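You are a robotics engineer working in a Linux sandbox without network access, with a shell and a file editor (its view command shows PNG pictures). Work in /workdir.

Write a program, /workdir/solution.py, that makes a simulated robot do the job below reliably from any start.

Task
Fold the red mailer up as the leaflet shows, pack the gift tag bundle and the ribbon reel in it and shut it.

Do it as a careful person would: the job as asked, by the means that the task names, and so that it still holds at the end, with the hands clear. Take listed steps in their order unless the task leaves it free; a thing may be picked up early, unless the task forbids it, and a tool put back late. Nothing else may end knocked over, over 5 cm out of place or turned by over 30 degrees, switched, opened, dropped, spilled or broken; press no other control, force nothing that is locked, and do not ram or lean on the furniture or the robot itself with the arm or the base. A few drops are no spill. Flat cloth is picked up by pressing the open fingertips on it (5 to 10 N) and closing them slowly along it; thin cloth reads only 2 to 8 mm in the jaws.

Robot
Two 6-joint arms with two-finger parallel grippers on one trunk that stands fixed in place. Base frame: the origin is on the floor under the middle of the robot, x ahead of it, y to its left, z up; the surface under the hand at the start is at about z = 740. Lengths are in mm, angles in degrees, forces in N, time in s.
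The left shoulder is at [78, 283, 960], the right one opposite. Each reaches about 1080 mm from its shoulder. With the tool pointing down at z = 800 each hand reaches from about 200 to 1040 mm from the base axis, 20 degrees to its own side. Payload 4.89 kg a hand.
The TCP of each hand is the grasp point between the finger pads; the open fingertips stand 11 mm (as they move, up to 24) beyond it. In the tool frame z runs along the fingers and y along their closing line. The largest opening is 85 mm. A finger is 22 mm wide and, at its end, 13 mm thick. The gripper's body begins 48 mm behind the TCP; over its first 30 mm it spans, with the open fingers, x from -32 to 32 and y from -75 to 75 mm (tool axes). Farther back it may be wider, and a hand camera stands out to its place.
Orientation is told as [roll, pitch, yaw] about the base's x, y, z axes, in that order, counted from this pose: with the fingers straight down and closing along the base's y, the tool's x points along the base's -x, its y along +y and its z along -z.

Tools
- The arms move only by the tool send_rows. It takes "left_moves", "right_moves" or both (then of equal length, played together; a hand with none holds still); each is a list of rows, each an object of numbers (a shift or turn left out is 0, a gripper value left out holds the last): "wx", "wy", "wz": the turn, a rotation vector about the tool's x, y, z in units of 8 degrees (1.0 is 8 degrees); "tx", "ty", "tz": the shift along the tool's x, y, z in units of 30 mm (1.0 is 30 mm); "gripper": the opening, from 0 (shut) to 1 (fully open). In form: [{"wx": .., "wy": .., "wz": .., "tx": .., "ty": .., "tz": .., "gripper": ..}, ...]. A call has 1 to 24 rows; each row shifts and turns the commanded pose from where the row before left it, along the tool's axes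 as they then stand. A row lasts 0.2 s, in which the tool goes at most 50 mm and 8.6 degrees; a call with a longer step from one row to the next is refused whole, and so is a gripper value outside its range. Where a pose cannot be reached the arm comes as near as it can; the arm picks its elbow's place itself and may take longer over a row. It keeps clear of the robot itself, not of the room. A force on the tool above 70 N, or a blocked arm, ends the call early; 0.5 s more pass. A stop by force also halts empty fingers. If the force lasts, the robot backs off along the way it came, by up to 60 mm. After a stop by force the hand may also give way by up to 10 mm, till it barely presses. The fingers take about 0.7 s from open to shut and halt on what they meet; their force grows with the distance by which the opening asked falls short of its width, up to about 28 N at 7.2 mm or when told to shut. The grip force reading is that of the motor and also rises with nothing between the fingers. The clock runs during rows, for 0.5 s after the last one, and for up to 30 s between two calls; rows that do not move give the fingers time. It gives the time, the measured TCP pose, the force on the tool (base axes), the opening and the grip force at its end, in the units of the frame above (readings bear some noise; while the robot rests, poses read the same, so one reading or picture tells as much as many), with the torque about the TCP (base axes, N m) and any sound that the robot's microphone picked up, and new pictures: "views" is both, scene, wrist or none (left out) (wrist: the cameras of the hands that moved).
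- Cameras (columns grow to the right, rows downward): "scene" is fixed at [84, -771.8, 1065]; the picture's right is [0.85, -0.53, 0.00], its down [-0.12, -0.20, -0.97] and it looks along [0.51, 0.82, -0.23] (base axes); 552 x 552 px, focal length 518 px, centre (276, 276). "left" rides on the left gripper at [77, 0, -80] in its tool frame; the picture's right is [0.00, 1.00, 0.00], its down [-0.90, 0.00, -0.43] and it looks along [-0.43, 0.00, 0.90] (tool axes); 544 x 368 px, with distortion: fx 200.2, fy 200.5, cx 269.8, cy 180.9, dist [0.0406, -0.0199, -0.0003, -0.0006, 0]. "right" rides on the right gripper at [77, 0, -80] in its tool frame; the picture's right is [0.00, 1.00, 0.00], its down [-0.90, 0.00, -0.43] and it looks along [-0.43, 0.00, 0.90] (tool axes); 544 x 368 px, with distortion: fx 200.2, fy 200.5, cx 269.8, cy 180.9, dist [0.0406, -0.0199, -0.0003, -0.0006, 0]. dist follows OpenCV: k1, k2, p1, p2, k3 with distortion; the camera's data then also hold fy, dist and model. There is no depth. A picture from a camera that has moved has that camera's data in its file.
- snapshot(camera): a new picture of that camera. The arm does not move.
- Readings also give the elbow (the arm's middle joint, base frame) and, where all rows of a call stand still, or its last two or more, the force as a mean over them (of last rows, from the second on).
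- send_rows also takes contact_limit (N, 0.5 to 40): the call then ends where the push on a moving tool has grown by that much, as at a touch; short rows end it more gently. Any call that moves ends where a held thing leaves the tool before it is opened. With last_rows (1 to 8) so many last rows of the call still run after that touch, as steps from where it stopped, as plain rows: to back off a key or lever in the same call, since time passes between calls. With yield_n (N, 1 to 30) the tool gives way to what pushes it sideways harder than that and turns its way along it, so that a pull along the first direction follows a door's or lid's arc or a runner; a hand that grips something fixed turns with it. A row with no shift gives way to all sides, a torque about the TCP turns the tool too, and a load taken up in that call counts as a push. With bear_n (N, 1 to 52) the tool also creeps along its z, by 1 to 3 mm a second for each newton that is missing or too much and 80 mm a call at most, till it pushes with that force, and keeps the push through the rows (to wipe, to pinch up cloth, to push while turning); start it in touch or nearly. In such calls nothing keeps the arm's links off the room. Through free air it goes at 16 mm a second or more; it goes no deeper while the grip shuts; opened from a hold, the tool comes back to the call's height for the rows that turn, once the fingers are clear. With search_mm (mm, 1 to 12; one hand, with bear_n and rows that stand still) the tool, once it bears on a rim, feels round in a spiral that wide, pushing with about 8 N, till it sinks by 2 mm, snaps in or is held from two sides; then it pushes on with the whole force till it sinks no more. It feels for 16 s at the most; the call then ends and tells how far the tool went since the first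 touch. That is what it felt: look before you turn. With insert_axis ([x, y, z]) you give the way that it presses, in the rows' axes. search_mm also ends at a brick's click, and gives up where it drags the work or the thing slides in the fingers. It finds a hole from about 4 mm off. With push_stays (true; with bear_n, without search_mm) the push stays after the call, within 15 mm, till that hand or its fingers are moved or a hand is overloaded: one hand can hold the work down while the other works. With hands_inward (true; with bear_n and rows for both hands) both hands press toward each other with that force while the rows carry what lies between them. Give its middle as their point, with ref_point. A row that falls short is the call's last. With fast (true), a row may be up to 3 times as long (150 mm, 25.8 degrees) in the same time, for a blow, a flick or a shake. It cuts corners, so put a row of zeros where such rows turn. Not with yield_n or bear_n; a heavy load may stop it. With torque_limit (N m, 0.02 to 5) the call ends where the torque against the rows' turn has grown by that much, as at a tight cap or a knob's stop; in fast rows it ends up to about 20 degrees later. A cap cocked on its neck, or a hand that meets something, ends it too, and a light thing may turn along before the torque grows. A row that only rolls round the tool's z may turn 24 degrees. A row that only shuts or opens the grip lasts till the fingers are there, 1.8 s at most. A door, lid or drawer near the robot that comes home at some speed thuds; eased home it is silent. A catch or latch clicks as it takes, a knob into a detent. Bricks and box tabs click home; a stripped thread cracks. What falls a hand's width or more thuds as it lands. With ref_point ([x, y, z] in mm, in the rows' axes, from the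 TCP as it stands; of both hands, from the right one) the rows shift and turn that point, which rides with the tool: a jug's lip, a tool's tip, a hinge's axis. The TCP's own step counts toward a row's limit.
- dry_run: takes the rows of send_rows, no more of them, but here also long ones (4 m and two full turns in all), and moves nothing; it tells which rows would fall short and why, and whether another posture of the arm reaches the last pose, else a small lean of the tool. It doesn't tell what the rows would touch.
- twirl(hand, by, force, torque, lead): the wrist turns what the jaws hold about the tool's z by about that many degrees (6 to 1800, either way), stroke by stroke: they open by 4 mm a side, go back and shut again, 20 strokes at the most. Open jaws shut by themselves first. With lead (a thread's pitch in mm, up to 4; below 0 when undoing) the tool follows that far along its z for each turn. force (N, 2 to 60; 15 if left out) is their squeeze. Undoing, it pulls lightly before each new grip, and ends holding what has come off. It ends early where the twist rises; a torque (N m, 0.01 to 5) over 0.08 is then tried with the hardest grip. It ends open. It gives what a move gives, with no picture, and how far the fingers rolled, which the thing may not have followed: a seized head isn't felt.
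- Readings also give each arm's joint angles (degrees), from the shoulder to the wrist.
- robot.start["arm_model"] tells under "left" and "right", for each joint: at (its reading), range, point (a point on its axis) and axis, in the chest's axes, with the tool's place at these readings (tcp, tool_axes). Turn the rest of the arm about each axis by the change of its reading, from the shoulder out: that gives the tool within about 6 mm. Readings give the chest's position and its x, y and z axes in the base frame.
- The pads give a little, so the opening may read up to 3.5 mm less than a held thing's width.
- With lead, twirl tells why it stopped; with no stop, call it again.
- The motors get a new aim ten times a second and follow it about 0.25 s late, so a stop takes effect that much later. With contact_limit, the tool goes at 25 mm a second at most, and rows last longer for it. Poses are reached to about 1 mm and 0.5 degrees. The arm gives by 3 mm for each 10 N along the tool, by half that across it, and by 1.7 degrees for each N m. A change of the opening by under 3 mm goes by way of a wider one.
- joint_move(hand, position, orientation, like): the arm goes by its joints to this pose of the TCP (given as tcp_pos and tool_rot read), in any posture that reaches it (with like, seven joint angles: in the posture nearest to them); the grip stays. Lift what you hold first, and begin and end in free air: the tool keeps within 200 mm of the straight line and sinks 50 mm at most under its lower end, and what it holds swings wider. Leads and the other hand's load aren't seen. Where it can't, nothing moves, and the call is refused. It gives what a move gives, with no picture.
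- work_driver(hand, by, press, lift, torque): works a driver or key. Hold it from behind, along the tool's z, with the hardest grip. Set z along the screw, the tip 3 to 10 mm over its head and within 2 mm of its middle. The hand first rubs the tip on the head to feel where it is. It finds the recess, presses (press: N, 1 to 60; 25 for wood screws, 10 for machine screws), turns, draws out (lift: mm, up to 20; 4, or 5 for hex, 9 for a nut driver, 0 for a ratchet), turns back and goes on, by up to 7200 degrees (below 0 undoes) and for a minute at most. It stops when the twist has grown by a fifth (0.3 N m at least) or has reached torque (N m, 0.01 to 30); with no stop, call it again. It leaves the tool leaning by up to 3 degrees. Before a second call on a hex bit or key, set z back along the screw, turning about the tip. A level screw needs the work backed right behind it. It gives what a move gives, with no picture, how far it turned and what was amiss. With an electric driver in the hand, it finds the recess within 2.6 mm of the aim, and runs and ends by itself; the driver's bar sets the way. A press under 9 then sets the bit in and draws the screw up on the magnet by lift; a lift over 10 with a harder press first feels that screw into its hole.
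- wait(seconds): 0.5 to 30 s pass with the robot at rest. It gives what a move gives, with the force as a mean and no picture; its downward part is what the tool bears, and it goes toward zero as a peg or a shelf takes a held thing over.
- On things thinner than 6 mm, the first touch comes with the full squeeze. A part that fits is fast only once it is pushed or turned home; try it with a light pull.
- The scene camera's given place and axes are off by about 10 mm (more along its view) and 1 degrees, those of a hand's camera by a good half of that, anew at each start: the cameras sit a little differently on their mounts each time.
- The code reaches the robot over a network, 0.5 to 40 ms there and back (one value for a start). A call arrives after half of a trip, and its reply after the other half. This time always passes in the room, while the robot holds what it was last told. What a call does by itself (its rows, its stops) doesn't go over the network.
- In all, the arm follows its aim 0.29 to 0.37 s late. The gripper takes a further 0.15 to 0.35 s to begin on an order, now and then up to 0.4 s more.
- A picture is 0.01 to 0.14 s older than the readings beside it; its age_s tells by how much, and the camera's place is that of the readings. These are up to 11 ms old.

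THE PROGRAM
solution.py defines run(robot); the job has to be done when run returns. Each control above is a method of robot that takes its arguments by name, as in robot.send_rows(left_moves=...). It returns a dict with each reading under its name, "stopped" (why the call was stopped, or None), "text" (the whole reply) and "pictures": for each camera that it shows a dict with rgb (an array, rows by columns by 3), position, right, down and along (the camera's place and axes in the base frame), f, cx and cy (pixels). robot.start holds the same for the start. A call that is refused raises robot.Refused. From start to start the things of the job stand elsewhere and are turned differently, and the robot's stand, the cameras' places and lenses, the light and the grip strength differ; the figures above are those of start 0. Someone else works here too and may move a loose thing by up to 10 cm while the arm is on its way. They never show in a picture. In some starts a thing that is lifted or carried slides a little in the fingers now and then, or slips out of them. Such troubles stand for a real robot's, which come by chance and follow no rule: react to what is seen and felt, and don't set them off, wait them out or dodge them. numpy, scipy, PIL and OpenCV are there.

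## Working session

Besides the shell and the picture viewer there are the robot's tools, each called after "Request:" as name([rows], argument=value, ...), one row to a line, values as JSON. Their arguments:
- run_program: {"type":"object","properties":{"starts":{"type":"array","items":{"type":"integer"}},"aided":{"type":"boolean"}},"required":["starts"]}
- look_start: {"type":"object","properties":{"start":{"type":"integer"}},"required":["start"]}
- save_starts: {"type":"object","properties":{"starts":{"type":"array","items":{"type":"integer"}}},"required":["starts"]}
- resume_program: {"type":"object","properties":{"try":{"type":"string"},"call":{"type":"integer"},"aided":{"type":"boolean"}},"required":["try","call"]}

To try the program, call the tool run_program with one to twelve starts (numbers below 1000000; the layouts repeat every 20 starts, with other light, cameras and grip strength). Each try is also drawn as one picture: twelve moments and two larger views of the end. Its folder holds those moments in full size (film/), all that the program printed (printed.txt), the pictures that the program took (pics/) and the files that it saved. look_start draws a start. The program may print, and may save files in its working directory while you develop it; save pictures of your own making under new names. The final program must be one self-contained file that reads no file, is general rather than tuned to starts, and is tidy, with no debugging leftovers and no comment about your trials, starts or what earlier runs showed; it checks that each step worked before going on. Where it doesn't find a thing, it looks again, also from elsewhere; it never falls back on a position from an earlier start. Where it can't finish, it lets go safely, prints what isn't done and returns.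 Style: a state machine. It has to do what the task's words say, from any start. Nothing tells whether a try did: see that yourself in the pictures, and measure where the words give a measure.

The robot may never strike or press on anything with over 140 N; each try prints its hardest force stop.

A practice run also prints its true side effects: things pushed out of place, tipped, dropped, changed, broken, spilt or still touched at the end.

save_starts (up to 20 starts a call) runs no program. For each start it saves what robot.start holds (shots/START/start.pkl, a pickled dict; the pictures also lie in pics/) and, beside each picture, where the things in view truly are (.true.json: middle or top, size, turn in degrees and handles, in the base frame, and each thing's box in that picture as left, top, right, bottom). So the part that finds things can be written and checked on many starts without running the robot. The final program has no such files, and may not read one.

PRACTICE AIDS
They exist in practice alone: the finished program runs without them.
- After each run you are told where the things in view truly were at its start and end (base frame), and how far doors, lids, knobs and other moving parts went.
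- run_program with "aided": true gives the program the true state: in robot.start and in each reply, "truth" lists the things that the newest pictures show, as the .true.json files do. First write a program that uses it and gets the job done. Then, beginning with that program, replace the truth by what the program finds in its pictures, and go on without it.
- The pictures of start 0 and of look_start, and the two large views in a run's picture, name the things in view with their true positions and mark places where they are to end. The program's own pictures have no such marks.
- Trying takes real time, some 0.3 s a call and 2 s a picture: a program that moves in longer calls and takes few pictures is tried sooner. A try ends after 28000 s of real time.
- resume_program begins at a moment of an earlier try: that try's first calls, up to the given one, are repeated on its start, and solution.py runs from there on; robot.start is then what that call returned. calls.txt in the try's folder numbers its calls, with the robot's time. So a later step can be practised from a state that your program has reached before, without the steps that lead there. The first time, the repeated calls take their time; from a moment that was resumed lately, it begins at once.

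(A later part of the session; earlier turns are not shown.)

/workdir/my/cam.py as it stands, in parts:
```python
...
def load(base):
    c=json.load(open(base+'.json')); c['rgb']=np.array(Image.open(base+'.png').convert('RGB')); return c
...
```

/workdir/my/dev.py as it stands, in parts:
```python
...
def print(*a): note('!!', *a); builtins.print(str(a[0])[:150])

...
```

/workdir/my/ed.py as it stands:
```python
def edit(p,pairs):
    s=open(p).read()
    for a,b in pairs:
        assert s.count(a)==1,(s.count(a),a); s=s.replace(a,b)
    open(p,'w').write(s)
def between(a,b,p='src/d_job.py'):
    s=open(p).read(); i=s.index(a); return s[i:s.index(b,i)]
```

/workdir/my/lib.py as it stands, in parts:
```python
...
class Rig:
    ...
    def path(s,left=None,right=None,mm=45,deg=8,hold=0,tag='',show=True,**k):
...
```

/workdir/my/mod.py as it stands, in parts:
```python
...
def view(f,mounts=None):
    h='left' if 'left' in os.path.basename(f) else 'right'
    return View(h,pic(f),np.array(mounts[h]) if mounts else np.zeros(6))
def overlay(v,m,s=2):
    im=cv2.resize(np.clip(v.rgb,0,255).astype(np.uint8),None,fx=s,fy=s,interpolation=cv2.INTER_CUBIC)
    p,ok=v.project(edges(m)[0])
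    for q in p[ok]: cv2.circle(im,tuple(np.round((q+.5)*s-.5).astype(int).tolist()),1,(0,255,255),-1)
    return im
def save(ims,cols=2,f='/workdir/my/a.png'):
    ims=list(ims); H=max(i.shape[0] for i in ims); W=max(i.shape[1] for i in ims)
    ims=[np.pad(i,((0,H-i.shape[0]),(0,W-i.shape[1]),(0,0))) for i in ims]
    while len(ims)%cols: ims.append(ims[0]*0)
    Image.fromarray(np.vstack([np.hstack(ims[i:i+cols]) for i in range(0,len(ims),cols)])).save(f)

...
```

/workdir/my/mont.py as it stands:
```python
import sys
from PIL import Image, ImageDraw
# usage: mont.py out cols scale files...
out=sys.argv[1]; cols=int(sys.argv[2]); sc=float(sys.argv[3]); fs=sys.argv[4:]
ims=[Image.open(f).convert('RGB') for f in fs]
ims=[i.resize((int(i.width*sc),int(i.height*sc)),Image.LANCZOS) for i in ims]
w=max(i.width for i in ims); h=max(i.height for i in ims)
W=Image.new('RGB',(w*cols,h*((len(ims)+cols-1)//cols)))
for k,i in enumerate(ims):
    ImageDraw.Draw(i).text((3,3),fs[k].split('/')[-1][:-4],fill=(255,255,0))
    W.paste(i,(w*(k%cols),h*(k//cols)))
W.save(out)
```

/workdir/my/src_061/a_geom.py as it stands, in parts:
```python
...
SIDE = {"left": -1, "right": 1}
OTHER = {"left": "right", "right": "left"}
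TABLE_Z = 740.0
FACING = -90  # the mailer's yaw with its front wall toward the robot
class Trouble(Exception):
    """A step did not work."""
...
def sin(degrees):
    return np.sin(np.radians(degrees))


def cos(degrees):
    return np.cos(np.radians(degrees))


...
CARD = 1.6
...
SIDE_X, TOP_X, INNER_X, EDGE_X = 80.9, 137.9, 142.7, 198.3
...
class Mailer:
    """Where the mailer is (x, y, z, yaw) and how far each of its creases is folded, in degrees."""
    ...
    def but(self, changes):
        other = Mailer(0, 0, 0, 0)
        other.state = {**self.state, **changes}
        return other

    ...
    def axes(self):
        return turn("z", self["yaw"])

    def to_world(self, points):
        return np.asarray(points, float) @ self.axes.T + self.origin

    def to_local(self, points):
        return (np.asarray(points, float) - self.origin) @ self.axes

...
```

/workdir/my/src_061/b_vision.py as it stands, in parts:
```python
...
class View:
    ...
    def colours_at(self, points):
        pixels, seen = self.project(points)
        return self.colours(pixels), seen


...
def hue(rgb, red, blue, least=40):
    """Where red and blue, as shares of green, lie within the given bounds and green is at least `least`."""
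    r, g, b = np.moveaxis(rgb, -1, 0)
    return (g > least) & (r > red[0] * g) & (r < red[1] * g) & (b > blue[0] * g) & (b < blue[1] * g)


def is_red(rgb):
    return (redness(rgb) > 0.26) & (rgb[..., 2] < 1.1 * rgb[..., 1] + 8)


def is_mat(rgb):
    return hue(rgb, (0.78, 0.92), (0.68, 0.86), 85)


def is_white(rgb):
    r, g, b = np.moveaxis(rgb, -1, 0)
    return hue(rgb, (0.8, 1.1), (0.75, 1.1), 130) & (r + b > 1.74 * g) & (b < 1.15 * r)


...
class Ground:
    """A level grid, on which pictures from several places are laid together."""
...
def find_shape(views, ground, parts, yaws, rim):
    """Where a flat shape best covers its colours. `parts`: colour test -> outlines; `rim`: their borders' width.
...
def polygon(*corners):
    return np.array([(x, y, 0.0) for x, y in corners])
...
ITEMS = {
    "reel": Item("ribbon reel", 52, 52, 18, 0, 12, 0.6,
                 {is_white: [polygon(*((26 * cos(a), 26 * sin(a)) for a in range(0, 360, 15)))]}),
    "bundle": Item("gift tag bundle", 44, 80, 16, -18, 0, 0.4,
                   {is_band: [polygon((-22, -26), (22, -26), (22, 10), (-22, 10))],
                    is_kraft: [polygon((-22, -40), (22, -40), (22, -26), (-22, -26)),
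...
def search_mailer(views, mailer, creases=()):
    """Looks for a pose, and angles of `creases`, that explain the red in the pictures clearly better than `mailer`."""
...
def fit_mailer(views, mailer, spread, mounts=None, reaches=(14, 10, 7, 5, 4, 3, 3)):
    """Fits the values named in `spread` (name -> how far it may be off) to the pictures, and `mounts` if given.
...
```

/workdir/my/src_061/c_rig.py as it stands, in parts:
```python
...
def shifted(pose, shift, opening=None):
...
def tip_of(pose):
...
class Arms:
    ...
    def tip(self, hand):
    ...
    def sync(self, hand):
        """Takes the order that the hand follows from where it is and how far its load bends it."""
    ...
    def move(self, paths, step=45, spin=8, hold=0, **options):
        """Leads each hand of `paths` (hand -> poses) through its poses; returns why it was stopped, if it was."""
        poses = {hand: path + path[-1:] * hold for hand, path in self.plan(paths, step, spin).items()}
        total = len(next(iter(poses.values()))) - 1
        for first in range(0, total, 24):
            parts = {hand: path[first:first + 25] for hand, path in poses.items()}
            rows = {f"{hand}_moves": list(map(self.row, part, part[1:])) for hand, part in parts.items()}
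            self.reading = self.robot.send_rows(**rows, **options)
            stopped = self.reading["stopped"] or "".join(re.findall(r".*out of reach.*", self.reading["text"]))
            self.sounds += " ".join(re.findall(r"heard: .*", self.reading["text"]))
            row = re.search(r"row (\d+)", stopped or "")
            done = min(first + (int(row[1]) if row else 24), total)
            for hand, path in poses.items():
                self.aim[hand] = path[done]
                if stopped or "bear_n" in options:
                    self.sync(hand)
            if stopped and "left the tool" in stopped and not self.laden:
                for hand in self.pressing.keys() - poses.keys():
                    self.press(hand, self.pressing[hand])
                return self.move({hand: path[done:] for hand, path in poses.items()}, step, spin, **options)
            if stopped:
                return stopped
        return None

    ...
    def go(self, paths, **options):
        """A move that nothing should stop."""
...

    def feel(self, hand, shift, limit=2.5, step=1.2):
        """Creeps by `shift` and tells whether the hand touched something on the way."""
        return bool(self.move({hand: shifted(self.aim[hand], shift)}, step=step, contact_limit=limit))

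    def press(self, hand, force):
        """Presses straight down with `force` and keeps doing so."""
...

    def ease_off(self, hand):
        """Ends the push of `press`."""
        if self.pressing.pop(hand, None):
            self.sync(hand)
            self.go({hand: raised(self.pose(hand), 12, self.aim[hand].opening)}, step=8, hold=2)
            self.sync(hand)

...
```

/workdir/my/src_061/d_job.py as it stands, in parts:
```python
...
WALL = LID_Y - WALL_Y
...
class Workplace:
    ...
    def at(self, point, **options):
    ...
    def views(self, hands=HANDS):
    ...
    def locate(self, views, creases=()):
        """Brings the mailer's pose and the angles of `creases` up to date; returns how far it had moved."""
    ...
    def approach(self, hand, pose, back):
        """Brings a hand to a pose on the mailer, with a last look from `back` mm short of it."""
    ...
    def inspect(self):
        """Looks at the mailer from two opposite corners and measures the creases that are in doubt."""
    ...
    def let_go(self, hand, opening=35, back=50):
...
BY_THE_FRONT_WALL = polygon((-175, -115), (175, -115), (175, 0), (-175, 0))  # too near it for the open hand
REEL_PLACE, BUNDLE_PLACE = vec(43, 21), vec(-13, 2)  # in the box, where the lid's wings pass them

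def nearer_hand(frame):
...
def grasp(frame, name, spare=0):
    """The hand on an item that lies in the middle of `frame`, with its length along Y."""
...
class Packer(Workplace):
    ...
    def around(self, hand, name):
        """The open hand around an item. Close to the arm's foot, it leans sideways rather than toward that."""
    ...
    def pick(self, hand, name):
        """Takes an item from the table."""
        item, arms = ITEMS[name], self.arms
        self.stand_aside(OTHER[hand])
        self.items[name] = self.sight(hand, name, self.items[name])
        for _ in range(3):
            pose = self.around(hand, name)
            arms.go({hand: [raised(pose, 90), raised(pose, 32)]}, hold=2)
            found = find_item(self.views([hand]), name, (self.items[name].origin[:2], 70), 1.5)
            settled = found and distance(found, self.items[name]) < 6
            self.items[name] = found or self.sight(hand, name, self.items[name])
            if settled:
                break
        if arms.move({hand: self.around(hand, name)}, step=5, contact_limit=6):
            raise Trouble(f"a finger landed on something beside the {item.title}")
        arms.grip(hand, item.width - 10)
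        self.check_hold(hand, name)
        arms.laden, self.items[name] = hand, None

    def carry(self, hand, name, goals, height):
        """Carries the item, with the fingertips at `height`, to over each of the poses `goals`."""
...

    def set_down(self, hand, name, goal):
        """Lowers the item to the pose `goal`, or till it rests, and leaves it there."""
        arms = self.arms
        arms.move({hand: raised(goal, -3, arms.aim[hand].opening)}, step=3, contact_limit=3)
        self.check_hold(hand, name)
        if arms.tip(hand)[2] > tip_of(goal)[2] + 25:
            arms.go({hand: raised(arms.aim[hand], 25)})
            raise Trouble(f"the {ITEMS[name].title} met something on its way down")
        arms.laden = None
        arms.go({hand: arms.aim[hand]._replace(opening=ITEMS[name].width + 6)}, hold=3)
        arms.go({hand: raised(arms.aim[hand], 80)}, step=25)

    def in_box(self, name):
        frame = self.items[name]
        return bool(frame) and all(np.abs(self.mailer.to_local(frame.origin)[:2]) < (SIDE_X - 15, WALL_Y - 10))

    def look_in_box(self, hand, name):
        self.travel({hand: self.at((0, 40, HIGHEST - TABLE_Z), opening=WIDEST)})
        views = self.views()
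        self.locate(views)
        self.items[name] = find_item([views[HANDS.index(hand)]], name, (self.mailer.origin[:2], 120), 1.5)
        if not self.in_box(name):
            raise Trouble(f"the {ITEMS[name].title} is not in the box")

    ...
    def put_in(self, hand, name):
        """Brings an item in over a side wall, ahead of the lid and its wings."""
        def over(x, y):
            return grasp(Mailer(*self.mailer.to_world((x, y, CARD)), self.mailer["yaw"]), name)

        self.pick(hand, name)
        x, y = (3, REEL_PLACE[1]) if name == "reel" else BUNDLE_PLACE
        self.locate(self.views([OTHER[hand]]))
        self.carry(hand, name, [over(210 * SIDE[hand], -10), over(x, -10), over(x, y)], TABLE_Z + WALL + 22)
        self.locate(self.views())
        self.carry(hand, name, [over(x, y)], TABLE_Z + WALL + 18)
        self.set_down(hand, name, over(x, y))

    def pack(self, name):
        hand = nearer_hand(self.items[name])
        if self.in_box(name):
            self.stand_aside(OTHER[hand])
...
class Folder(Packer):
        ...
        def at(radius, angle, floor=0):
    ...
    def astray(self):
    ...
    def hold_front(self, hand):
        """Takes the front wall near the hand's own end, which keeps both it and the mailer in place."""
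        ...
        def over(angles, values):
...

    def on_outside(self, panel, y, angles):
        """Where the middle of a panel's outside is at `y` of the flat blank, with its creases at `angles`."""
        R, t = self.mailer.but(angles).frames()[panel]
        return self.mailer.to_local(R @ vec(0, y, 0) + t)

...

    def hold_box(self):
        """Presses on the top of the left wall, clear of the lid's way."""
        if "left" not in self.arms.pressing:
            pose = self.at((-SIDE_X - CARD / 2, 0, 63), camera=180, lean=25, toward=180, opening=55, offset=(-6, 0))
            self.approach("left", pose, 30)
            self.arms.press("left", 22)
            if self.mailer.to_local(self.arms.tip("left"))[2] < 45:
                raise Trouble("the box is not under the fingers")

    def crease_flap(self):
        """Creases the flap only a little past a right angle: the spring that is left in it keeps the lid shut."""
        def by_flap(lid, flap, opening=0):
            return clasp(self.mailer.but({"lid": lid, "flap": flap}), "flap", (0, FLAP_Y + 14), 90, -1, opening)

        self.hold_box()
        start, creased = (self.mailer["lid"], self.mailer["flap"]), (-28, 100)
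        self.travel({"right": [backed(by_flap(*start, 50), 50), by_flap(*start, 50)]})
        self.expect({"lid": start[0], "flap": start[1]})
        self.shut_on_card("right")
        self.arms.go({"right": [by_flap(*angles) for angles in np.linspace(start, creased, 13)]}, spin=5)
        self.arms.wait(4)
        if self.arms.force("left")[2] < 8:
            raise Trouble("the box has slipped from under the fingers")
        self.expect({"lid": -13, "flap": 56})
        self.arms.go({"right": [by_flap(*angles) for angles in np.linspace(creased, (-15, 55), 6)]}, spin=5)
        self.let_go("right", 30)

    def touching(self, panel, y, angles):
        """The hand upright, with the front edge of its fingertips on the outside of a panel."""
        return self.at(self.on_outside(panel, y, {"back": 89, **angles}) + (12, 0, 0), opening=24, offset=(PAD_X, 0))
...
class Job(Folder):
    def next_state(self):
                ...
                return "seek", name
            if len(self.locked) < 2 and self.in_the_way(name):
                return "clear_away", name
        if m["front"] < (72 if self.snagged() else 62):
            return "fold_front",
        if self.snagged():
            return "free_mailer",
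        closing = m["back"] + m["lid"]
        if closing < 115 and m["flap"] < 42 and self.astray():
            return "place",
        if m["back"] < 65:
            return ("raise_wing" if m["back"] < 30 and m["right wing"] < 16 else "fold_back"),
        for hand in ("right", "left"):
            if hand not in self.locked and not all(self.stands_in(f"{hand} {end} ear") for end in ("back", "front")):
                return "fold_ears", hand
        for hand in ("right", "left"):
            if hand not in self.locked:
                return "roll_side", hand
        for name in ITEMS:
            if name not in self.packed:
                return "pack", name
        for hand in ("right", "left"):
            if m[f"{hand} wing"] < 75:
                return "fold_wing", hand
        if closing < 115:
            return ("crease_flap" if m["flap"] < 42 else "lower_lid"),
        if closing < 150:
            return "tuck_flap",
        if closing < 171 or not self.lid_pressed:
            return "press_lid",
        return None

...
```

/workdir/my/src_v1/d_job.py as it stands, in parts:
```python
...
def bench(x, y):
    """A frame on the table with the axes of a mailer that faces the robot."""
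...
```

```bash
cd /workdir && ./L 063_start114 146 192 | cut -c1-150; ./L 063_start107 150 215 | cut -c1-150 | grep -A60 "== roll_side right" | tail -52; ls runs/063_start116/pics | grep png | sed -n 55,85p | tr '\n' ' '; cat my/lib.py | head -30
```

```text
#146 383s turn_side_in<roll_side R(75,-4,28.4)o13 F(-1.5,0.0,5.1) RFE=90 RI=122 RT=43 RBE=90
#147 386s click_tab<roll_side R(77,24,24.2)o12 F(-4.9,-4.9,5.8) back=75 RI=123 RT=49 M[511, -2, 741, -89, 0]
#148 389s grip<click_tab L(-40,-55,31.4)o35 RI=121 RT=51 M[513, -3, 741, -89, 0]
#149 391s click_tab<roll_side R(78,23,23.0)o8 F(-0.4,-0.1,2.7) RI=123 RT=55 M[514, -1, 741, -90, 0]
#150 393s click_tab<roll_side R(78,24,20.4)o7 F(0.8,0.1,11.1) back=77 RI=122 RT=57
#151 394s click_tab<roll_side R(76,25,19.0)o12 F(-3.9,0.3,19.3) RI=119 RT=54
#152 396s click_tab<roll_side R(77,25,19.0)o10 F(-3.8,1.3,24.5)
#153 398s click_tab<roll_side R(77,25,18.0)o10 F(-0.0,1.5,29.3) back=79 RT=57
#154 399s click_tab<roll_side R(78,23,17.0)o9 F(0.2,2.1,34.9) RT=59
#155 400s click_tab<roll_side R(78,23,15.9)o8 F(0.5,-1.0,40.2) RI=117 RT=62 M[513, -2, 743, -90, 1]
#156 402s click_tab<roll_side R(78,23,15.4)o8 F(2.2,-1.9,44.6) RI=114 RT=65
#157 403s click_tab<roll_side R(79,23,14.8)o7 F(2.4,-1.0,50.0) back=80 RI=111 RT=69
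#158 405s click_tab<roll_side R(79,23,14.1)o8 F(4.1,-2.1,55.5) RI=107 RT=73
#159 406s click_tab<roll_side R(79,21,13.3)o8 F(4.5,-1.1,60.6) RI=102 RT=78
#160 408s click_tab<roll_side R(79,21,20.6)o8 M[514, -2, 747, -89, 3]
#161 410s grip<click_tab R(74,13,29.9)o85 RI=76 RT=37 RO=58 RBE=86 M[515, -6, 741, -91, 0]
#162 411s click_tab<roll_side L(-65,-68,75.5)o35 R(74,14,119.7)o85 RO=50
#163 415s travel<inspect L(-125,81,242.5)o85 R(120,-6,243.4)o85
   locate #165 moved 9.8 share 0.98 0.01 err(-0.3,-0.4,-0.0) RBE:91/86 RT:32/37 RI:83/76
== roll_side right at call 165
#166 419s travel<approach L(-65,-56,77.8)o35
   locate #168 moved 0.7 share 0.99 0.01 err(-0.4,-0.3,-0.4) RBE:91/86 RT:32/37 RI:83/76
#169 422s approach<pinch L(-41,-55,30.1)o35
#170 423s grip<shut_on_card L(-41,-52,29.2)o2 lid=-0 M[512, -7, 741, -91, 0]
#171 427s travel<turn_side_in R(141,-1,36.3)o85
#172 430s turn_side_in<roll_side R(48,-3,73.7)o85 RO=89 RBE=89
#173 433s turn_side_in<roll_side R(67,-4,60.1)o37 RI=73 RT=36 RBE=92
#174 438s turn_side_in<roll_side R(78,-3,28.5)o7 F(1.8,-0.4,0.2) STOP:stopped in row 20 (right hand): the held thing left the tool; the commanded pose
#175 440s turn_side_in<roll_side R(77,-2,26.9)o10 RI=118
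#176 443s click_tab<roll_side R(80,34,22.1)o10 RI=122
#177 444s grip<click_tab L(-45,-53,30.2)o34 RI=119 M[513, -8, 741, -91, 0]
#178 447s click_tab<roll_side R(79,33,22.1)o6 RI=123 M[513, -6, 741, -91, 0]
#179 449s click_tab<roll_side R(78,34,18.7)o6 F(0.2,-0.3,4.3)
#180 450s click_tab<roll_side R(78,34,17.2)o6 F(0.7,0.2,12.7) RI=115 RT=65
#181 452s click_tab<roll_side R(78,34,16.3)o6 F(1.8,-2.9,19.7) RI=111 RT=69
#182 453s click_tab<roll_side R(78,34,15.4)o6 F(0.7,1.0,22.6) back=82 RI=102 RT=78
#183 455s click_tab<roll_side R(79,32,14.5)o6 F(3.1,-0.4,30.0) RI=94 RT=86
#184 456s click_tab<roll_side R(79,32,14.2)o6 F(2.3,2.5,36.2) [heard: click] RI=92 RT=88
#185 458s click_tab<roll_side R(79,32,20.0)o6 M[514, -4, 745, -91, 2]
#186 459s grip<click_tab R(77,33,20.5)o26 M[514, -5, 741, -92, 0]
#187 460s click_tab<roll_side L(-64,-61,73.8)o34 F(-1.6,0.1,0.5) R(80,-20,69.4)o26
#188 464s travel<inspect L(-123,84,242.0)o85 R(125,5,245.1)o85
   locate #190 moved 2.8 share 0.98 0.01 err(-0.3,-0.1,-0.1) RT:93/87
== roll_side left at call 190
#191 469s travel<approach R(65,-56,73.9)o35
   locate #193 moved 0.8 share 0.99 0.00 err(0.2,-0.4,-0.2) 
== roll_side right at call 181
#182 459s travel<approach L(-63,-54,76.3)o35
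   locate #184 moved 0.5 share 0.99 0.00 err(-0.2,0.0,0.4) RBE:92/86 RT:30/37 RI:84/78
#185 462s approach<pinch L(-40,-53,30.8)o35
#186 463s grip<shut_on_card L(-41,-53,29.7)o2 front=86
#187 467s travel<turn_side_in R(139,-6,38.5)o85
#188 470s turn_side_in<roll_side R(49,-3,73.2)o85 RBE=89 RO=87 RI=76
#189 473s turn_side_in<roll_side R(70,-5,56.3)o36 RFE=93
#190 479s turn_side_in<roll_side R(78,-4,23.5)o10 RFE=90 RO=90 RT=54 RI=122
#191 480s turn_side_in<roll_side R(78,-4,23.5)o10
#192 483s click_tab<roll_side R(78,34,19.0)o10
#193 484s grip<click_tab L(-42,-53,30.9)o35 RI=120 M[608, 1, 741, -90, 0]
#194 487s click_tab<roll_side R(78,34,19.0)o6 RT=56 RI=124 M[608, 3, 741, -90, 0]
#195 489s click_tab<roll_side R(78,34,18.1)o6 F(-0.3,1.5,9.0) RT=62 RI=118
#196 490s click_tab<roll_side R(79,32,16.6)o6 F(0.3,1.9,17.9) RT=70 RI=110
#197 492s click_tab<roll_side R(79,32,15.7)o6 F(0.3,1.9,21.0) RT=80 RI=101
#198 494s click_tab<roll_side R(79,32,14.8)o6 F(-0.4,-1.1,26.3) RT=87 RI=94
#199 495s click_tab<roll_side R(79,32,14.6)o6 F(-0.4,-0.6,31.6) [heard: click] RT=88 RI=92
#200 497s click_tab<roll_side R(79,31,18.0)o6 M[610, 1, 743, -89, 1]
#201 498s grip<click_tab R(78,33,18.3)o26 M[609, 0, 741, -90, 0]
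#202 499s click_tab<roll_side L(-66,-60,74.6)o35 R(77,-17,69.1)o26
#203 503s travel<inspect L(-122,87,238.8)o85 R(125,0,241.7)o85
   locate #205 moved 3.1 share 0.98 0.00 err(0.4,-0.0,0.5) RT:92/87
== roll_side left at call 205
#206 508s travel<approach R(62,-53,75.2)o35
   locate #208 moved 0.3 share 0.99 0.00 err(0.4,0.1,0.6) 
#209 511s approach<pinch R(44,-55,32.6)o35
#210 513s grip<shut_on_card R(43,-53,32.6)o2 F(-0.1,0.4,1.7) front=89 M[607, 0, 744, -90, 3]
#211 516s travel<crease_inner L(-216,-28,47.3)o0
   locate #213 moved 2.9 share 0.98 0.00 err(-0.9,-0.1,-0.2) 
#214 518s pry<raise_panel L(-215,-29,22.0)o0
#215 521s feel<pry L(-215,-28,-0.5)o0 STOP
281_left.png 283_left.png 284_right.png 290_left.png 291_right.png 297_left.png 298_right.png 300_left.png 301_right.png 303_left.png 304_right.png 307_left.png 308_right.png 313_left.png 314_right.png 317_left.png 318_right.png 320_left.png 321_right.png 324_left.png 325_right.png 334_left.png 335_right.png 338_left.png 340_left.png 343_right.png 345_left.png 346_right.png 353_left.png 354_right.png 357_left.png import numpy as np, json
from scipy.spatial.transform import Rotation as Rot
np.set_printoptions(precision=1,suppress=True,linewidth=200)
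R0=np.diag([-1.,1,-1])
def rot(ax,deg):
    ax={'x':[1,0,0],'y':[0,1,0],'z':[0,0,1]}[ax] if isinstance(ax,str) else ax
    ax=np.array(ax,float); return Rot.from_rotvec(ax/np.linalg.norm(ax)*np.radians(deg)).as_matrix()
def rpy(r,p,y): return Rot.from_euler('xyz',[r,p,y],degrees=True).as_matrix()@R0
def V(*a): return np.array(a,float)
def tipz(g):
    o=g*85; return float(np.sqrt(57.2**2-(o/2-6)**2*1.0)-32.5) if False else float(np.interp(o,[0,20,42.5,60,75,85],[24.3,24.3,22.5,19.3,15,11]))
PIV={'front wall':(0,-50.9),'back wall':(0,50.9),'left outer wall':(-80.9,0),'right outer wall':(80.9,0)}
class Rig:
    def __init__(s,robot):
        s.r=robot; s.rd=robot.start; s.cmd={}; s.g={}; s.T={}; s.n=0
        for h in('left','right'): s.cmd[h]=s.aim(h); s.g[h]=min(1,max(0,s.rd[h+'_opening']/85))
        s.truth()
    def meas(s,h): return np.array(s.rd[h+'_tcp_pos']),rpy(*s.rd[h+'_tool_rot'])
    def aim(s,h):
        p,R=s.meas(h); f=V(*s.rd.get(h+'_mean force',s.rd[h+'_force']))
        if np.linalg.norm(f)<3: return p,R
        return p-R@(V(.15,.15,.3)*(R.T@f)),R
    def free(s,h,dz=15,**k):
        s.shift(h,(0,0,dz+np.linalg.norm(s.aim(h)[0]-s.meas(h)[0])),hold=2,show=False,**k); s.cmd[h]=s.aim(h)
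    def truth(s,rd=None):
        rd=rd or s.rd
        s.seen=set()
        for t in rd.get('truth',[]) or []:
            n=t['name'].replace('red mailer ',''); s.T[n]=t; s.seen.add(n)
    def frame(s):
```

```bash
cd /workdir && cat my/mod.py; P=runs/063_start116/pics; python3 my/mont.py my/a.png 3 1 $P/291_right.png $P/308_right.png $P/325_right.png $P/290_left.png $P/298_right.png $P/334_left.png
```

```text
import glob,os,sys,json
import numpy as np
from PIL import Image
np.set_printoptions(precision=2,suppress=True,linewidth=200)
exec(compile(''.join(open(f).read() for f in sorted(glob.glob('/workdir/src/[a-d]_*.py'))),'src','exec'))
def pic(base):
    base=base[:-4] if base.endswith('.png') else base
    c=json.load(open(base+'.json')); c['rgb']=np.array(Image.open(base+'.png').convert('RGB')); return c
def view(f,mounts=None):
    h='left' if 'left' in os.path.basename(f) else 'right'
    return View(h,pic(f),np.array(mounts[h]) if mounts else np.zeros(6))
def overlay(v,m,s=2):
    im=cv2.resize(np.clip(v.rgb,0,255).astype(np.uint8),None,fx=s,fy=s,interpolation=cv2.INTER_CUBIC)
    p,ok=v.project(edges(m)[0])
    for q in p[ok]: cv2.circle(im,tuple(np.round((q+.5)*s-.5).astype(int).tolist()),1,(0,255,255),-1)
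    return im
def save(ims,cols=2,f='/workdir/my/a.png'):
    ims=list(ims); H=max(i.shape[0] for i in ims); W=max(i.shape[1] for i in ims)
    ims=[np.pad(i,((0,H-i.shape[0]),(0,W-i.shape[1]),(0,0))) for i in ims]
    while len(ims)%cols: ims.append(ims[0]*0)
    Image.fromarray(np.vstack([np.hstack(ims[i:i+cols]) for i in range(0,len(ims),cols)])).save(f)

def truth(s):
    T={}
    for f in glob.glob(f'/workdir/shots/{s%20}/pics/*.true.json'):
        d=json.load(open(f)); d=d if isinstance(d,list) else d.get('things') or d.get('truth')
        T.update({t['name']:t for t in d})
    return T
def u8(a): return np.clip(a,0,255).astype(np.uint8)
```

View /workdir/my/a.png

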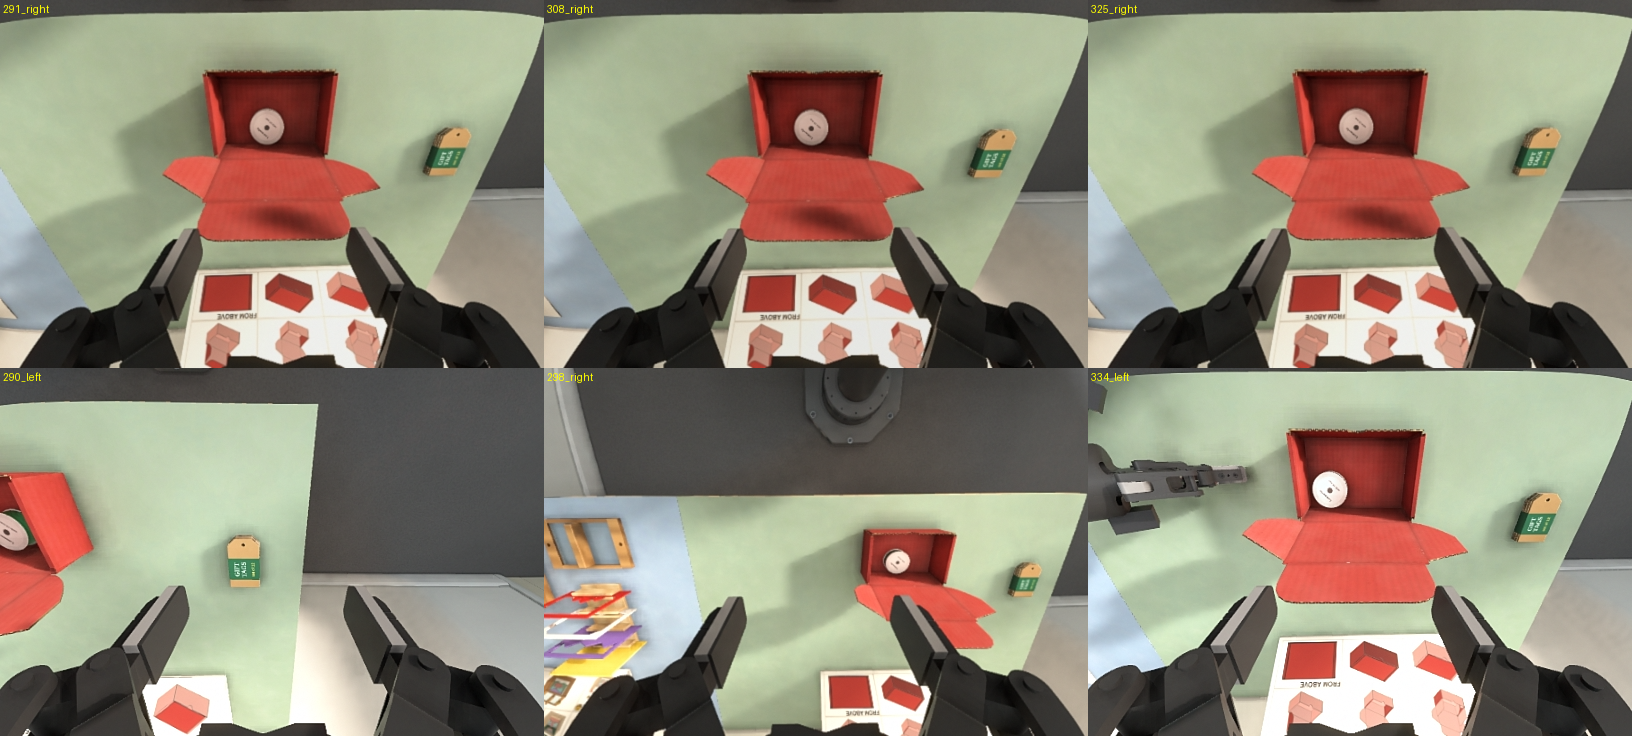

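```bash
cd /workdir && cat > my/t31.py <<'E'
exec(open('/workdir/my/mod.py').read())
def score(v,name,c,parts=None):
    item=ITEMS[name]
    yaws=[FACING] if name=='reel' else np.r_[np.arange(-99,-80,4.5),np.arange(81,100,4.5)]
    return find_shape([v],Ground(c,120,1.5,TABLE_Z+item.height),parts or item.parts,yaws,9)
for d in sorted(glob.glob('runs/06[123]_start*')):
    o=d[5:]
    for f in sorted(glob.glob(d+'/pics/*t.json')):
        j=json.load(open(f))
        if 'along' in j and 1070<j['position'][2]<1082 and abs(j['along'][2]+0.9)<0.02 and j['along'][0]>0.38 and abs(j['position'][1])<40 and int(os.path.basename(f)[:3])>200:
            v=view(f[:-5]); c=(j['position'][0]+37,j['position'][1])
            wide=lambda rgb: hue(rgb,(0.8,1.4),(0.75,1.15),70)
            s,fr=score(v,'reel',c); s2,fr2=score(v,'reel',c,{wide:list(ITEMS['reel'].parts.values())[0]})
            pts=fr2.origin+np.array([(18*cos(a),18*sin(a),18) for a in range(0,360,20)])
            r,g,b=np.median(v.colours_at(pts)[0],0)
            sb,fb=score(v,'bundle',c)
            o+=f" | {v.hand[0]} {s:.2f} {s2:.2f} ({r/g:.2f},{g:.0f},{b/g:.2f})"+(f" B{sb:.2f}" if sb>0.2 else '')
    print(o,flush=True)
E
python3 my/t31.py
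```

```text
061_start64 | r 0.88 0.82 (1.00,212,0.87) | l 0.86 0.86 (0.99,229,0.87) | l 0.84 0.83 (0.98,225,0.86) B0.72
061_start68 | r 0.81 0.89 (1.02,180,0.87) | l 0.88 0.83 (0.98,229,0.87) | l 0.88 0.83 (0.98,222,0.87) | l 0.84 0.82 (0.98,222,0.88) B0.75
061_start80 | r 0.84 0.80 (1.02,198,0.87) | l 0.85 0.85 (0.99,224,0.86) | l 0.85 0.85 (0.99,219,0.86) | l 0.79 0.80 (0.99,217,0.87) B0.71
061_start85 | r 0.86 0.85 (0.99,199,0.89) | l 0.88 0.85 (0.97,237,0.90) | l 0.84 0.82 (0.99,235,0.89) B0.72
061_start87 | r 0.85 0.86 (1.00,190,0.87) | l 0.85 0.87 (0.97,179,0.89) | l 0.82 0.84 (0.97,181,0.89) B0.70
061_start91 | r 0.86 0.84 (1.01,195,0.86) | l 0.84 0.73 (0.98,237,0.86) | l 0.82 0.70 (0.99,230,0.87) B0.71
061_start92 | r 0.86 0.81 (1.02,205,0.87) | l 0.87 0.84 (1.01,235,0.87) | l 0.84 0.80 (0.99,242,0.86) B0.70
061_start95 | r 0.86 0.80 (0.93,201,0.87) | l 0.86 0.84 (0.90,226,0.91) | l 0.81 0.79 (0.89,221,0.91) B0.73
062_start100 | r 0.83 0.87 (1.02,194,0.86) | l 0.87 0.88 (1.00,212,0.87) | l 0.84 0.86 (1.00,213,0.87) B0.73
062_start101 | r 0.79 0.89 (1.04,183,0.87) | l 0.87 0.83 (1.03,221,0.88) | l 0.81 0.78 (1.02,229,0.88) B0.66
062_start102 | r 0.82 0.89 (1.01,192,0.86) | l 0.86 0.78 (0.95,222,0.87) | l 0.81 0.73 (0.93,221,0.87) B0.71
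062_start103 | r 0.84 0.88 (1.00,198,0.87) | l 0.86 0.77 (0.99,244,0.87) | l 0.82 0.73 (0.99,226,0.87) B0.71
062_start104 | r 0.81 0.88 (1.00,187,0.89) | l 0.86 0.82 (0.98,219,0.91) | l 0.80 0.77 (0.98,217,0.90) B0.74
062_start105 | r 0.87 0.84 (1.02,199,0.87) | l 0.87 0.86 (0.94,228,0.87) | l 0.85 0.85 (0.95,218,0.87) B0.72
062_start106 | r 0.83 0.89 (1.00,209,0.86) | l 0.86 0.83 (1.00,225,0.86) | l 0.82 0.80 (0.99,222,0.86) B0.74
062_start107 | r 0.71 0.83 (1.04,160,0.86) | l 0.87 0.84 (0.99,229,0.87) | l 0.85 0.82 (0.94,213,0.88) B0.73
062_start108 | r 0.87 0.86 (1.01,198,0.88) | l 0.88 0.86 (1.00,230,0.88) | l 0.84 0.83 (0.99,234,0.87) B0.72
062_start109 | r 0.84 0.89 (0.99,208,0.87) | l 0.86 0.79 (0.92,223,0.93) | l 0.82 0.75 (0.92,233,0.87) B0.72
062_start110 | r 0.81 0.87 (1.08,171,0.87) | l 0.87 0.77 (0.99,233,0.87) | l 0.79 0.71 (0.94,234,0.87) B0.67
062_start111 | r 0.81 0.89 (1.01,196,0.86) | l 0.87 0.82 (1.00,238,0.87)
063_start107 | r 0.76 0.82 (1.03,165,0.86) | l 0.87 0.84 (0.98,231,0.86) | l 0.85 0.83 (0.94,208,0.88) B0.74
063_start109 | r 0.85 0.89 (0.99,210,0.86) | l 0.86 0.79 (0.92,232,0.91) | l 0.85 0.79 (0.91,228,0.90) | l 0.82 0.75 (0.92,230,0.86) B0.73
063_start110 | r 0.74 0.87 (1.07,172,0.87) | l 0.87 0.78 (1.00,233,0.88) | l 0.81 0.72 (0.99,237,0.87) B0.66
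063_start111 | r 0.82 0.89 (1.01,198,0.87) | l 0.87 0.82 (1.00,233,0.87) | l 0.84 0.79 (1.00,235,0.88) B0.73
063_start112 | r 0.87 0.86 (1.01,208,0.89) | l 0.88 0.85 (0.99,250,0.88) | l 0.87 0.83 (0.98,249,0.89) B0.74
063_start113 | r 0.84 0.82 (1.00,184,0.86) | l 0.86 0.81 (0.98,227,0.87) | l 0.80 0.74 (0.95,217,0.88) B0.69
063_start114 | r 0.84 0.84 (1.00,195,0.86) | l 0.88 0.82 (0.99,236,0.87) | l 0.86 0.79 (0.95,233,0.87) B0.72
063_start115 | r 0.82 0.89 (1.01,189,0.86) | l 0.85 0.87 (0.98,234,0.87) | l 0.82 0.84 (0.98,234,0.87) B0.71
063_start116 | r 0.48 0.87 (1.10,158,0.86) | r 0.47 0.87 (1.10,159,0.87) | r 0.61 0.87 (1.10,160,0.86) | l 0.86 0.85 (0.94,211,0.89) | l 0.83 0.82 (0.94,207,0.89) B0.72
063_start117 | r 0.85 0.88 (1.01,197,0.86) | l 0.86 0.81 (1.00,224,0.87) | l 0.82 0.78 (1.00,217,0.87) B0.72
063_start118 | r 0.83 0.88 (1.00,220,0.86) | l 0.87 0.81 (1.00,236,0.88) | l 0.85 0.80 (1.00,237,0.87) B0.76
063_start119 | r 0.85 0.89 (1.00,204,0.86) | l 0.85 0.85 (0.98,219,0.86) | l 0.82 0.81 (0.98,219,0.87) B0.73
```

```bash
cd /workdir && cat > my/t32.py <<'E'
exec(open('/workdir/my/mod.py').read())
import pickle
for d in sorted(glob.glob('runs/06[13]_start*')):
    L=pickle.load(open(d+'/log.pkl','rb')); l=L[-1]; a=l['after']
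    print(d[5:],l['creases'],*(f"{k}={a[k]:.1f}" for k in('front','back','lid','flap')))
    if d.endswith('063_start110'): mounts=l['mounts']; st=a
fs=sorted(glob.glob('runs/062_start110/pics/*.png'))[-2:]
vs=[view(f,{k:list(v) for k,v in mounts.items()}) for f in fs]
m=Mailer(0,0,0,0).but(st).but({'x':467,'y':-7,'yaw':-94.5,'back':90,'lid':90,'flap':90})
for cre in (['back','lid','flap'],['back','lid','flap','front']):
    f=search_mailer(vs,m,cre); f=fit_mailer(vs,f,{"x": 8, "y": 8, "yaw": 3, **dict.fromkeys(cre, 15)})[0]
    print(fs,*(f"{k}={f[k]:.1f}" for k in('x','y','yaw','front','back','lid','flap')))
save([overlay(v,f) for v in vs])
E
python3 my/t32.py
```

```text
061_start64 ['lid', 'flap', 'back'] front=85.4 back=89.9 lid=90.5 flap=86.9
061_start68 ['lid', 'flap', 'back'] front=85.8 back=90.1 lid=91.9 flap=92.0
061_start80 ['lid', 'flap', 'back'] front=85.6 back=90.9 lid=91.4 flap=92.1
061_start85 ['lid', 'flap', 'back'] front=85.0 back=90.3 lid=91.2 flap=92.1
061_start87 ['lid', 'flap', 'back'] front=85.8 back=90.9 lid=118.7 flap=83.4
061_start91 ['lid', 'flap', 'back'] front=85.0 back=90.3 lid=91.9 flap=92.0
061_start92 ['lid', 'flap', 'back'] front=85.8 back=90.7 lid=90.2 flap=92.0
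061_start95 ['lid', 'flap', 'back'] front=85.3 back=90.8 lid=91.0 flap=90.6
063_start107 ['lid', 'flap', 'back'] front=85.7 back=90.9 lid=120.0 flap=87.4
063_start109 ['lid', 'flap', 'back'] front=85.7 back=91.3 lid=90.5 flap=92.9
063_start110 ['lid', 'flap', 'back'] front=85.2 back=90.8 lid=91.3 flap=92.1
063_start111 ['lid', 'flap', 'back'] front=85.2 back=90.2 lid=91.6 flap=92.4
063_start112 ['lid', 'flap', 'back'] front=85.7 back=90.7 lid=91.0 flap=92.2
063_start113 ['lid', 'flap', 'back'] front=85.7 back=89.9 lid=91.7 flap=90.6
063_start114 ['back', 'lid', 'flap'] front=86.3 back=91.0 lid=91.3 flap=91.4
063_start115 ['lid', 'flap', 'back'] front=85.6 back=90.0 lid=90.8 flap=90.7
063_start116 ['lid', 'flap', 'back'] front=85.6 back=90.0 lid=91.4 flap=92.3
063_start117 ['lid', 'flap', 'back'] front=85.6 back=90.0 lid=91.7 flap=91.4
063_start118 ['lid', 'flap', 'back'] front=85.9 back=89.5 lid=109.8 flap=90.0
063_start119 ['lid', 'flap', 'back'] front=85.5 back=90.2 lid=91.6 flap=91.9
['runs/062_start110/pics/433_left.png', 'runs/062_start110/pics/434_right.png'] x=468.1 y=-6.7 yaw=-95.1 front=85.2 back=85.5 lid=96.6 flap=90.0
['runs/062_start110/pics/433_left.png', 'runs/062_start110/pics/434_right.png'] x=466.6 y=-6.8 yaw=-94.5 front=88.1 back=84.0 lid=91.9 flap=81.6
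```

```bash
cd /workdir && cat my/ed.py && cat > my/e3.py <<'E'
exec(open('/workdir/my/ed.py').read())
edit('src/b_vision.py', [
('''def is_white(rgb):
    r, g, b = np.moveaxis(rgb, -1, 0)
    return hue(rgb, (0.8, 1.1), (0.75, 1.1), 130) & (r + b > 1.74 * g) & (b < 1.15 * r)
''','''def is_white(rgb, reddest=1.1, least=130):
    r, g, b = np.moveaxis(rgb, -1, 0)
    return hue(rgb, (0.8, reddest), (0.75, 1.1), least) & (r + b > 1.74 * g) & (b < 1.15 * r)


def is_pale(rgb):
    """White, also in the reddish shade inside the box."""
    return is_white(rgb, 1.25, 110)
'''),
('{is_white: [polygon(*((26','{is_pale: [polygon(*((26'),
])
edit('src/c_rig.py', [
('''                for hand in self.pressing.keys() - poses.keys():
                    self.press(hand, self.pressing[hand])
''','''                for hand in self.pressing.keys() - poses.keys():
                    self.press_again(hand)
'''),
('''    def ease_off(self, hand):''','''    def press_again(self, hand):
        """Takes up a push that has lapsed."""
        height = self.tip(hand)[2]
        self.press(hand, self.pressing[hand])
        if self.tip(hand)[2] < height - 15:
            raise Trouble("the fingers have slipped off what they held down")

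    def ease_off(self, hand):'''),
('''    def feel(self, hand''','''    def settle(self, hand):
        """Makes up for what the hand's measured pose lacks of the ordered one."""
        goal = self.aim[hand]
        self.sync(hand)
        self.go({hand: goal}, hold=2)

    def feel(self, hand'''),
])
edit('src/d_job.py', [
('''        for _ in range(3):
            pose = self.around(hand, name)
''','''        for _ in range(3):
            if self.beside_box(name):
                raise Trouble(f"the {item.title} lies too near the box")
            pose = self.around(hand, name)
'''),
('''    def set_down(self, hand, name, goal):''','''    def check_level(self, hand, name):
        """Makes sure that the item has not swung down in the fingers: its far end must hide what lies beyond it."""
        item, frame, pose = ITEMS[name], bench(0, 0), self.arms.pose(hand)
        held = grasp(frame, name)
        end = frame.to_world([(x, item.length / 2 - 18, item.height) for x in range(-12, 13, 3)])
        view, = self.views([hand])
        rgb, _ = view.colours_at(pose.position + (end - held.position) @ held.axes @ pose.axes.T)
        if (is_mat(rgb) | is_red(rgb)).mean() > 0.5:
            raise Trouble(f"the {item.title} has slid in the fingers")

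    def set_down(self, hand, name, goal):'''),
('''    def look_in_box(self, hand, name):''','''    def beside_box(self, name):
        """Whether an item lies so near the standing box that the open hand would meet a wall or a wing."""
        x, y, _ = self.mailer.to_local(self.items[name].origin)
        return self.mailer["back"] > 65 and abs(x) < ARMS_LENGTH - 15 and -140 < y < 200 and not self.in_box(name)

    def look_in_box(self, hand, name):'''),
('''        """Brings an item in over a side wall, ahead of the lid and its wings."""
''','''        """Brings an item in over a side wall, ahead of the lid and its wings, or back out if something is amiss."""
'''),
('''        self.carry(hand, name, [over(210 * SIDE[hand], -10), over(x, -10), over(x, y)], TABLE_Z + WALL + 22)
        self.locate(self.views())
        self.carry(hand, name, [over(x, y)], TABLE_Z + WALL + 18)
        self.set_down(hand, name, over(x, y))

    def pack(self, name):
        hand = nearer_hand(self.items[name])
''','''        way = [over(ARMS_LENGTH * SIDE[hand], -10), over(x, -10), over(x, y)]
        self.carry(hand, name, way[:1], TABLE_Z + WALL + 22)
        self.check_level(hand, name)
        self.carry(hand, name, way[1:], TABLE_Z + WALL + 22)
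        try:
            self.check_level(hand, name)
            self.locate(self.views())
            self.carry(hand, name, [over(x, y)], TABLE_Z + WALL + 18)
            self.set_down(hand, name, over(x, y))
        except Trouble:
            self.carry(hand, name, way[1::-1], TABLE_Z + WALL + 62)
            raise

    def pack(self, name):
        hand = self.side_of(name)
'''),
('''    def in_box(self, name):''','''    def side_of(self, name):
        return "right" if self.mailer.to_local(self.items[name].origin)[0] > 0 else "left"

    def in_box(self, name):'''),
('''REEL_PLACE, BUNDLE_PLACE =''','''ARMS_LENGTH = 212  # a hand this far to the side of the box's middle is clear of the lid's wings
REEL_PLACE, BUNDLE_PLACE ='''),
('''    def on_outside(self, panel, y, angles):''','''    def make_room(self, name):
        """Slides the box away from an item that lies close beside it."""
        hand = OTHER[self.side_of(name)]
        gap = abs(self.mailer.to_local(self.items[name].origin)[0])
        shift = SIDE[hand] * (ARMS_LENGTH + 8 - gap) * self.mailer.axes[:, 0]
        self.hold_front(hand)
        self.arms.go({hand: shifted(self.arms.aim[hand], shift)}, step=15)
        self.mailer = self.mailer.but(dict(zip("xy", self.mailer.origin + shift)))
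        self.let_go(hand)
        self.inspect()

    def on_outside(self, panel, y, angles):'''),
('''    def hold_box(self):
        """Presses on the top of the left wall, clear of the lid's way."""
        if "left" not in self.arms.pressing:
            pose = self.at((-SIDE_X - CARD / 2, 0, 63), camera=180, lean=25, toward=180, opening=55, offset=(-6, 0))
            self.approach("left", pose, 30)
            self.arms.press("left", 22)
            if self.mailer.to_local(self.arms.tip("left"))[2] < 45:
                raise Trouble("the box is not under the fingers")
''','''    def hold_box(self, outward=4):
        """Presses on the top of the left wall, with the fingertips far enough `outward` for the lid to pass them."""
        arms = self.arms
        pose = self.at((-SIDE_X - CARD / 2, 0, 63), camera=180, lean=25, toward=180, opening=55, offset=(-outward, 0))
        if "left" not in arms.pressing or abs((arms.tip("left") - tip_of(pose)) @ self.mailer.axes[:, 0]) > 3.5:
            self.approach("left", pose, 30)
            arms.settle("left")
            arms.press("left", 22)
        if self.mailer.to_local(arms.tip("left"))[2] < 45:
            raise Trouble("the box is not under the fingers")
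'''),
('''        self.hold_box()
        start, creased''','''        self.hold_box(2)
        start, creased'''),
('''        self.let_go("right", 30)

    def touching''','''        self.let_go("right", 30)
        self.arms.ease_off("left")

    def touching'''),
('''        if closing < 115 and m["flap"] < 42 and self.astray():''','''        packing = len(self.locked) == 2 and len(self.packed) < 2
        if closing < 115 and m["flap"] < 42 and self.astray() and not packing:'''),
('''                return "pack", name''','''                return ("make_room" if self.beside_box(name) else "pack"), name'''),
('''        if closing < 171 or not self.lid_pressed:''','''        if closing < 171 or m["back"] < 87.5 or not self.lid_pressed:'''),
])
E
python3 my/e3.py && sed -i 's/ARMS_LENGTH/ASIDE/g' src/d_job.py && ./b.py && diff my/src_061/d_job.py src/d_job.py | head -150; cat my/t9.py; cat my/t30.py
```

```text
def edit(p,pairs):
    s=open(p).read()
    for a,b in pairs:
        assert s.count(a)==1,(s.count(a),a); s=s.replace(a,b)
    open(p,'w').write(s)
def between(a,b,p='src/d_job.py'):
    s=open(p).read(); i=s.index(a); return s[i:s.index(b,i)]
180a181
> ASIDE = 212  # a hand this far to the side of the box's middle is clear of the lid's wings
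281a283,284
>             if self.beside_box(name):
>                 raise Trouble(f"the {item.title} lies too near the box")
304a308,317
>     def check_level(self, hand, name):
>         """Makes sure that the item has not swung down in the fingers: its far end must hide what lies beyond it."""
>         item, frame, pose = ITEMS[name], bench(0, 0), self.arms.pose(hand)
>         held = grasp(frame, name)
>         end = frame.to_world([(x, item.length / 2 - 18, item.height) for x in range(-12, 13, 3)])
>         view, = self.views([hand])
>         rgb, _ = view.colours_at(pose.position + (end - held.position) @ held.axes @ pose.axes.T)
>         if (is_mat(rgb) | is_red(rgb)).mean() > 0.5:
>             raise Trouble(f"the {item.title} has slid in the fingers")
> 
316a330,332
>     def side_of(self, name):
>         return "right" if self.mailer.to_local(self.items[name].origin)[0] > 0 else "left"
> 
320a337,341
>     def beside_box(self, name):
>         """Whether an item lies so near the standing box that the open hand would meet a wall or a wing."""
>         x, y, _ = self.mailer.to_local(self.items[name].origin)
>         return self.mailer["back"] > 65 and abs(x) < ASIDE - 15 and -140 < y < 200 and not self.in_box(name)
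> 
346c367
<         """Brings an item in over a side wall, ahead of the lid and its wings."""
---
>         """Brings an item in over a side wall, ahead of the lid and its wings, or back out if something is amiss."""
353,356c374,385
<         self.carry(hand, name, [over(210 * SIDE[hand], -10), over(x, -10), over(x, y)], TABLE_Z + WALL + 22)
<         self.locate(self.views())
<         self.carry(hand, name, [over(x, y)], TABLE_Z + WALL + 18)
<         self.set_down(hand, name, over(x, y))
---
>         way = [over(ASIDE * SIDE[hand], -10), over(x, -10), over(x, y)]
>         self.carry(hand, name, way[:1], TABLE_Z + WALL + 22)
>         self.check_level(hand, name)
>         self.carry(hand, name, way[1:], TABLE_Z + WALL + 22)
>         try:
>             self.check_level(hand, name)
>             self.locate(self.views())
>             self.carry(hand, name, [over(x, y)], TABLE_Z + WALL + 18)
>             self.set_down(hand, name, over(x, y))
>         except Trouble:
>             self.carry(hand, name, way[1::-1], TABLE_Z + WALL + 62)
>             raise
359c388
<         hand = nearer_hand(self.items[name])
---
>         hand = self.side_of(name)
686a716,726
>     def make_room(self, name):
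>         """Slides the box away from an item that lies close beside it."""
>         hand = OTHER[self.side_of(name)]
>         gap = abs(self.mailer.to_local(self.items[name].origin)[0])
>         shift = SIDE[hand] * (ASIDE + 8 - gap) * self.mailer.axes[:, 0]
>         self.hold_front(hand)
>         self.arms.go({hand: shifted(self.arms.aim[hand], shift)}, step=15)
>         self.mailer = self.mailer.but(dict(zip("xy", self.mailer.origin + shift)))
>         self.let_go(hand)
>         self.inspect()
> 
710,713c750,754
<     def hold_box(self):
<         """Presses on the top of the left wall, clear of the lid's way."""
<         if "left" not in self.arms.pressing:
<             pose = self.at((-SIDE_X - CARD / 2, 0, 63), camera=180, lean=25, toward=180, opening=55, offset=(-6, 0))
---
>     def hold_box(self, outward=4):
>         """Presses on the top of the left wall, with the fingertips far enough `outward` for the lid to pass them."""
>         arms = self.arms
>         pose = self.at((-SIDE_X - CARD / 2, 0, 63), camera=180, lean=25, toward=180, opening=55, offset=(-outward, 0))
>         if "left" not in arms.pressing or abs((arms.tip("left") - tip_of(pose)) @ self.mailer.axes[:, 0]) > 3.5:
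715,717c756,759
<             self.arms.press("left", 22)
<             if self.mailer.to_local(self.arms.tip("left"))[2] < 45:
<                 raise Trouble("the box is not under the fingers")
---
>             arms.settle("left")
>             arms.press("left", 22)
>         if self.mailer.to_local(arms.tip("left"))[2] < 45:
>             raise Trouble("the box is not under the fingers")
724c766
<         self.hold_box()
---
>         self.hold_box(2)
735a778
>         self.arms.ease_off("left")
805c848,849
<         if closing < 115 and m["flap"] < 42 and self.astray():
---
>         packing = len(self.locked) == 2 and len(self.packed) < 2
>         if closing < 115 and m["flap"] < 42 and self.astray() and not packing:
817c861
<                 return "pack", name
---
>                 return ("make_room" if self.beside_box(name) else "pack"), name
825c869
<         if closing < 171 or not self.lid_pressed:
---
>         if closing < 171 or m["back"] < 87.5 or not self.lid_pressed:
exec(open('/workdir/my/mod.py').read()); exec(open('my/mock.py').read())
for n in map(int,sys.argv[1:]): mock(n)
exec(open('/workdir/my/mod.py').read()); exec(open('my/check.py').read())
A0={f'{h} {p}':90 for h in HANDS for p in('outer','top','inner','front ear','back ear')}
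for x in (410,600):
  m=bench(x,0).but({**A0,'front':86,'back':84,'lid':3,'right wing':30})
  at=lambda p,**k: hand_pose(m,p,**k)
  for lean,cam in ((50,-90),):
    stop=at((SIDE_X+3,-4,25),camera=cam,lean=lean,toward=0,offset=(0,PAD_Y))
    for pt,z in (((-42,21),30),((-42,21),7),((-20,21),7),((5,21),7),((-2,21),7),((-2,21),50),((-2,21),90)):
        report(f'x{x} l{lean} {pt}{z}',m,9,left=at((*pt,z),lean=15,toward=np.interp(pt[0],(-35,0),(-55,-110))),right=stop)
    for g,z in((75,25),(75,100),(75,200),(40,25)): report('appr',m,12,right=at((SIDE_X+g,-4,z),camera=cam,lean=lean,toward=0,offset=(0,PAD_Y)))
```

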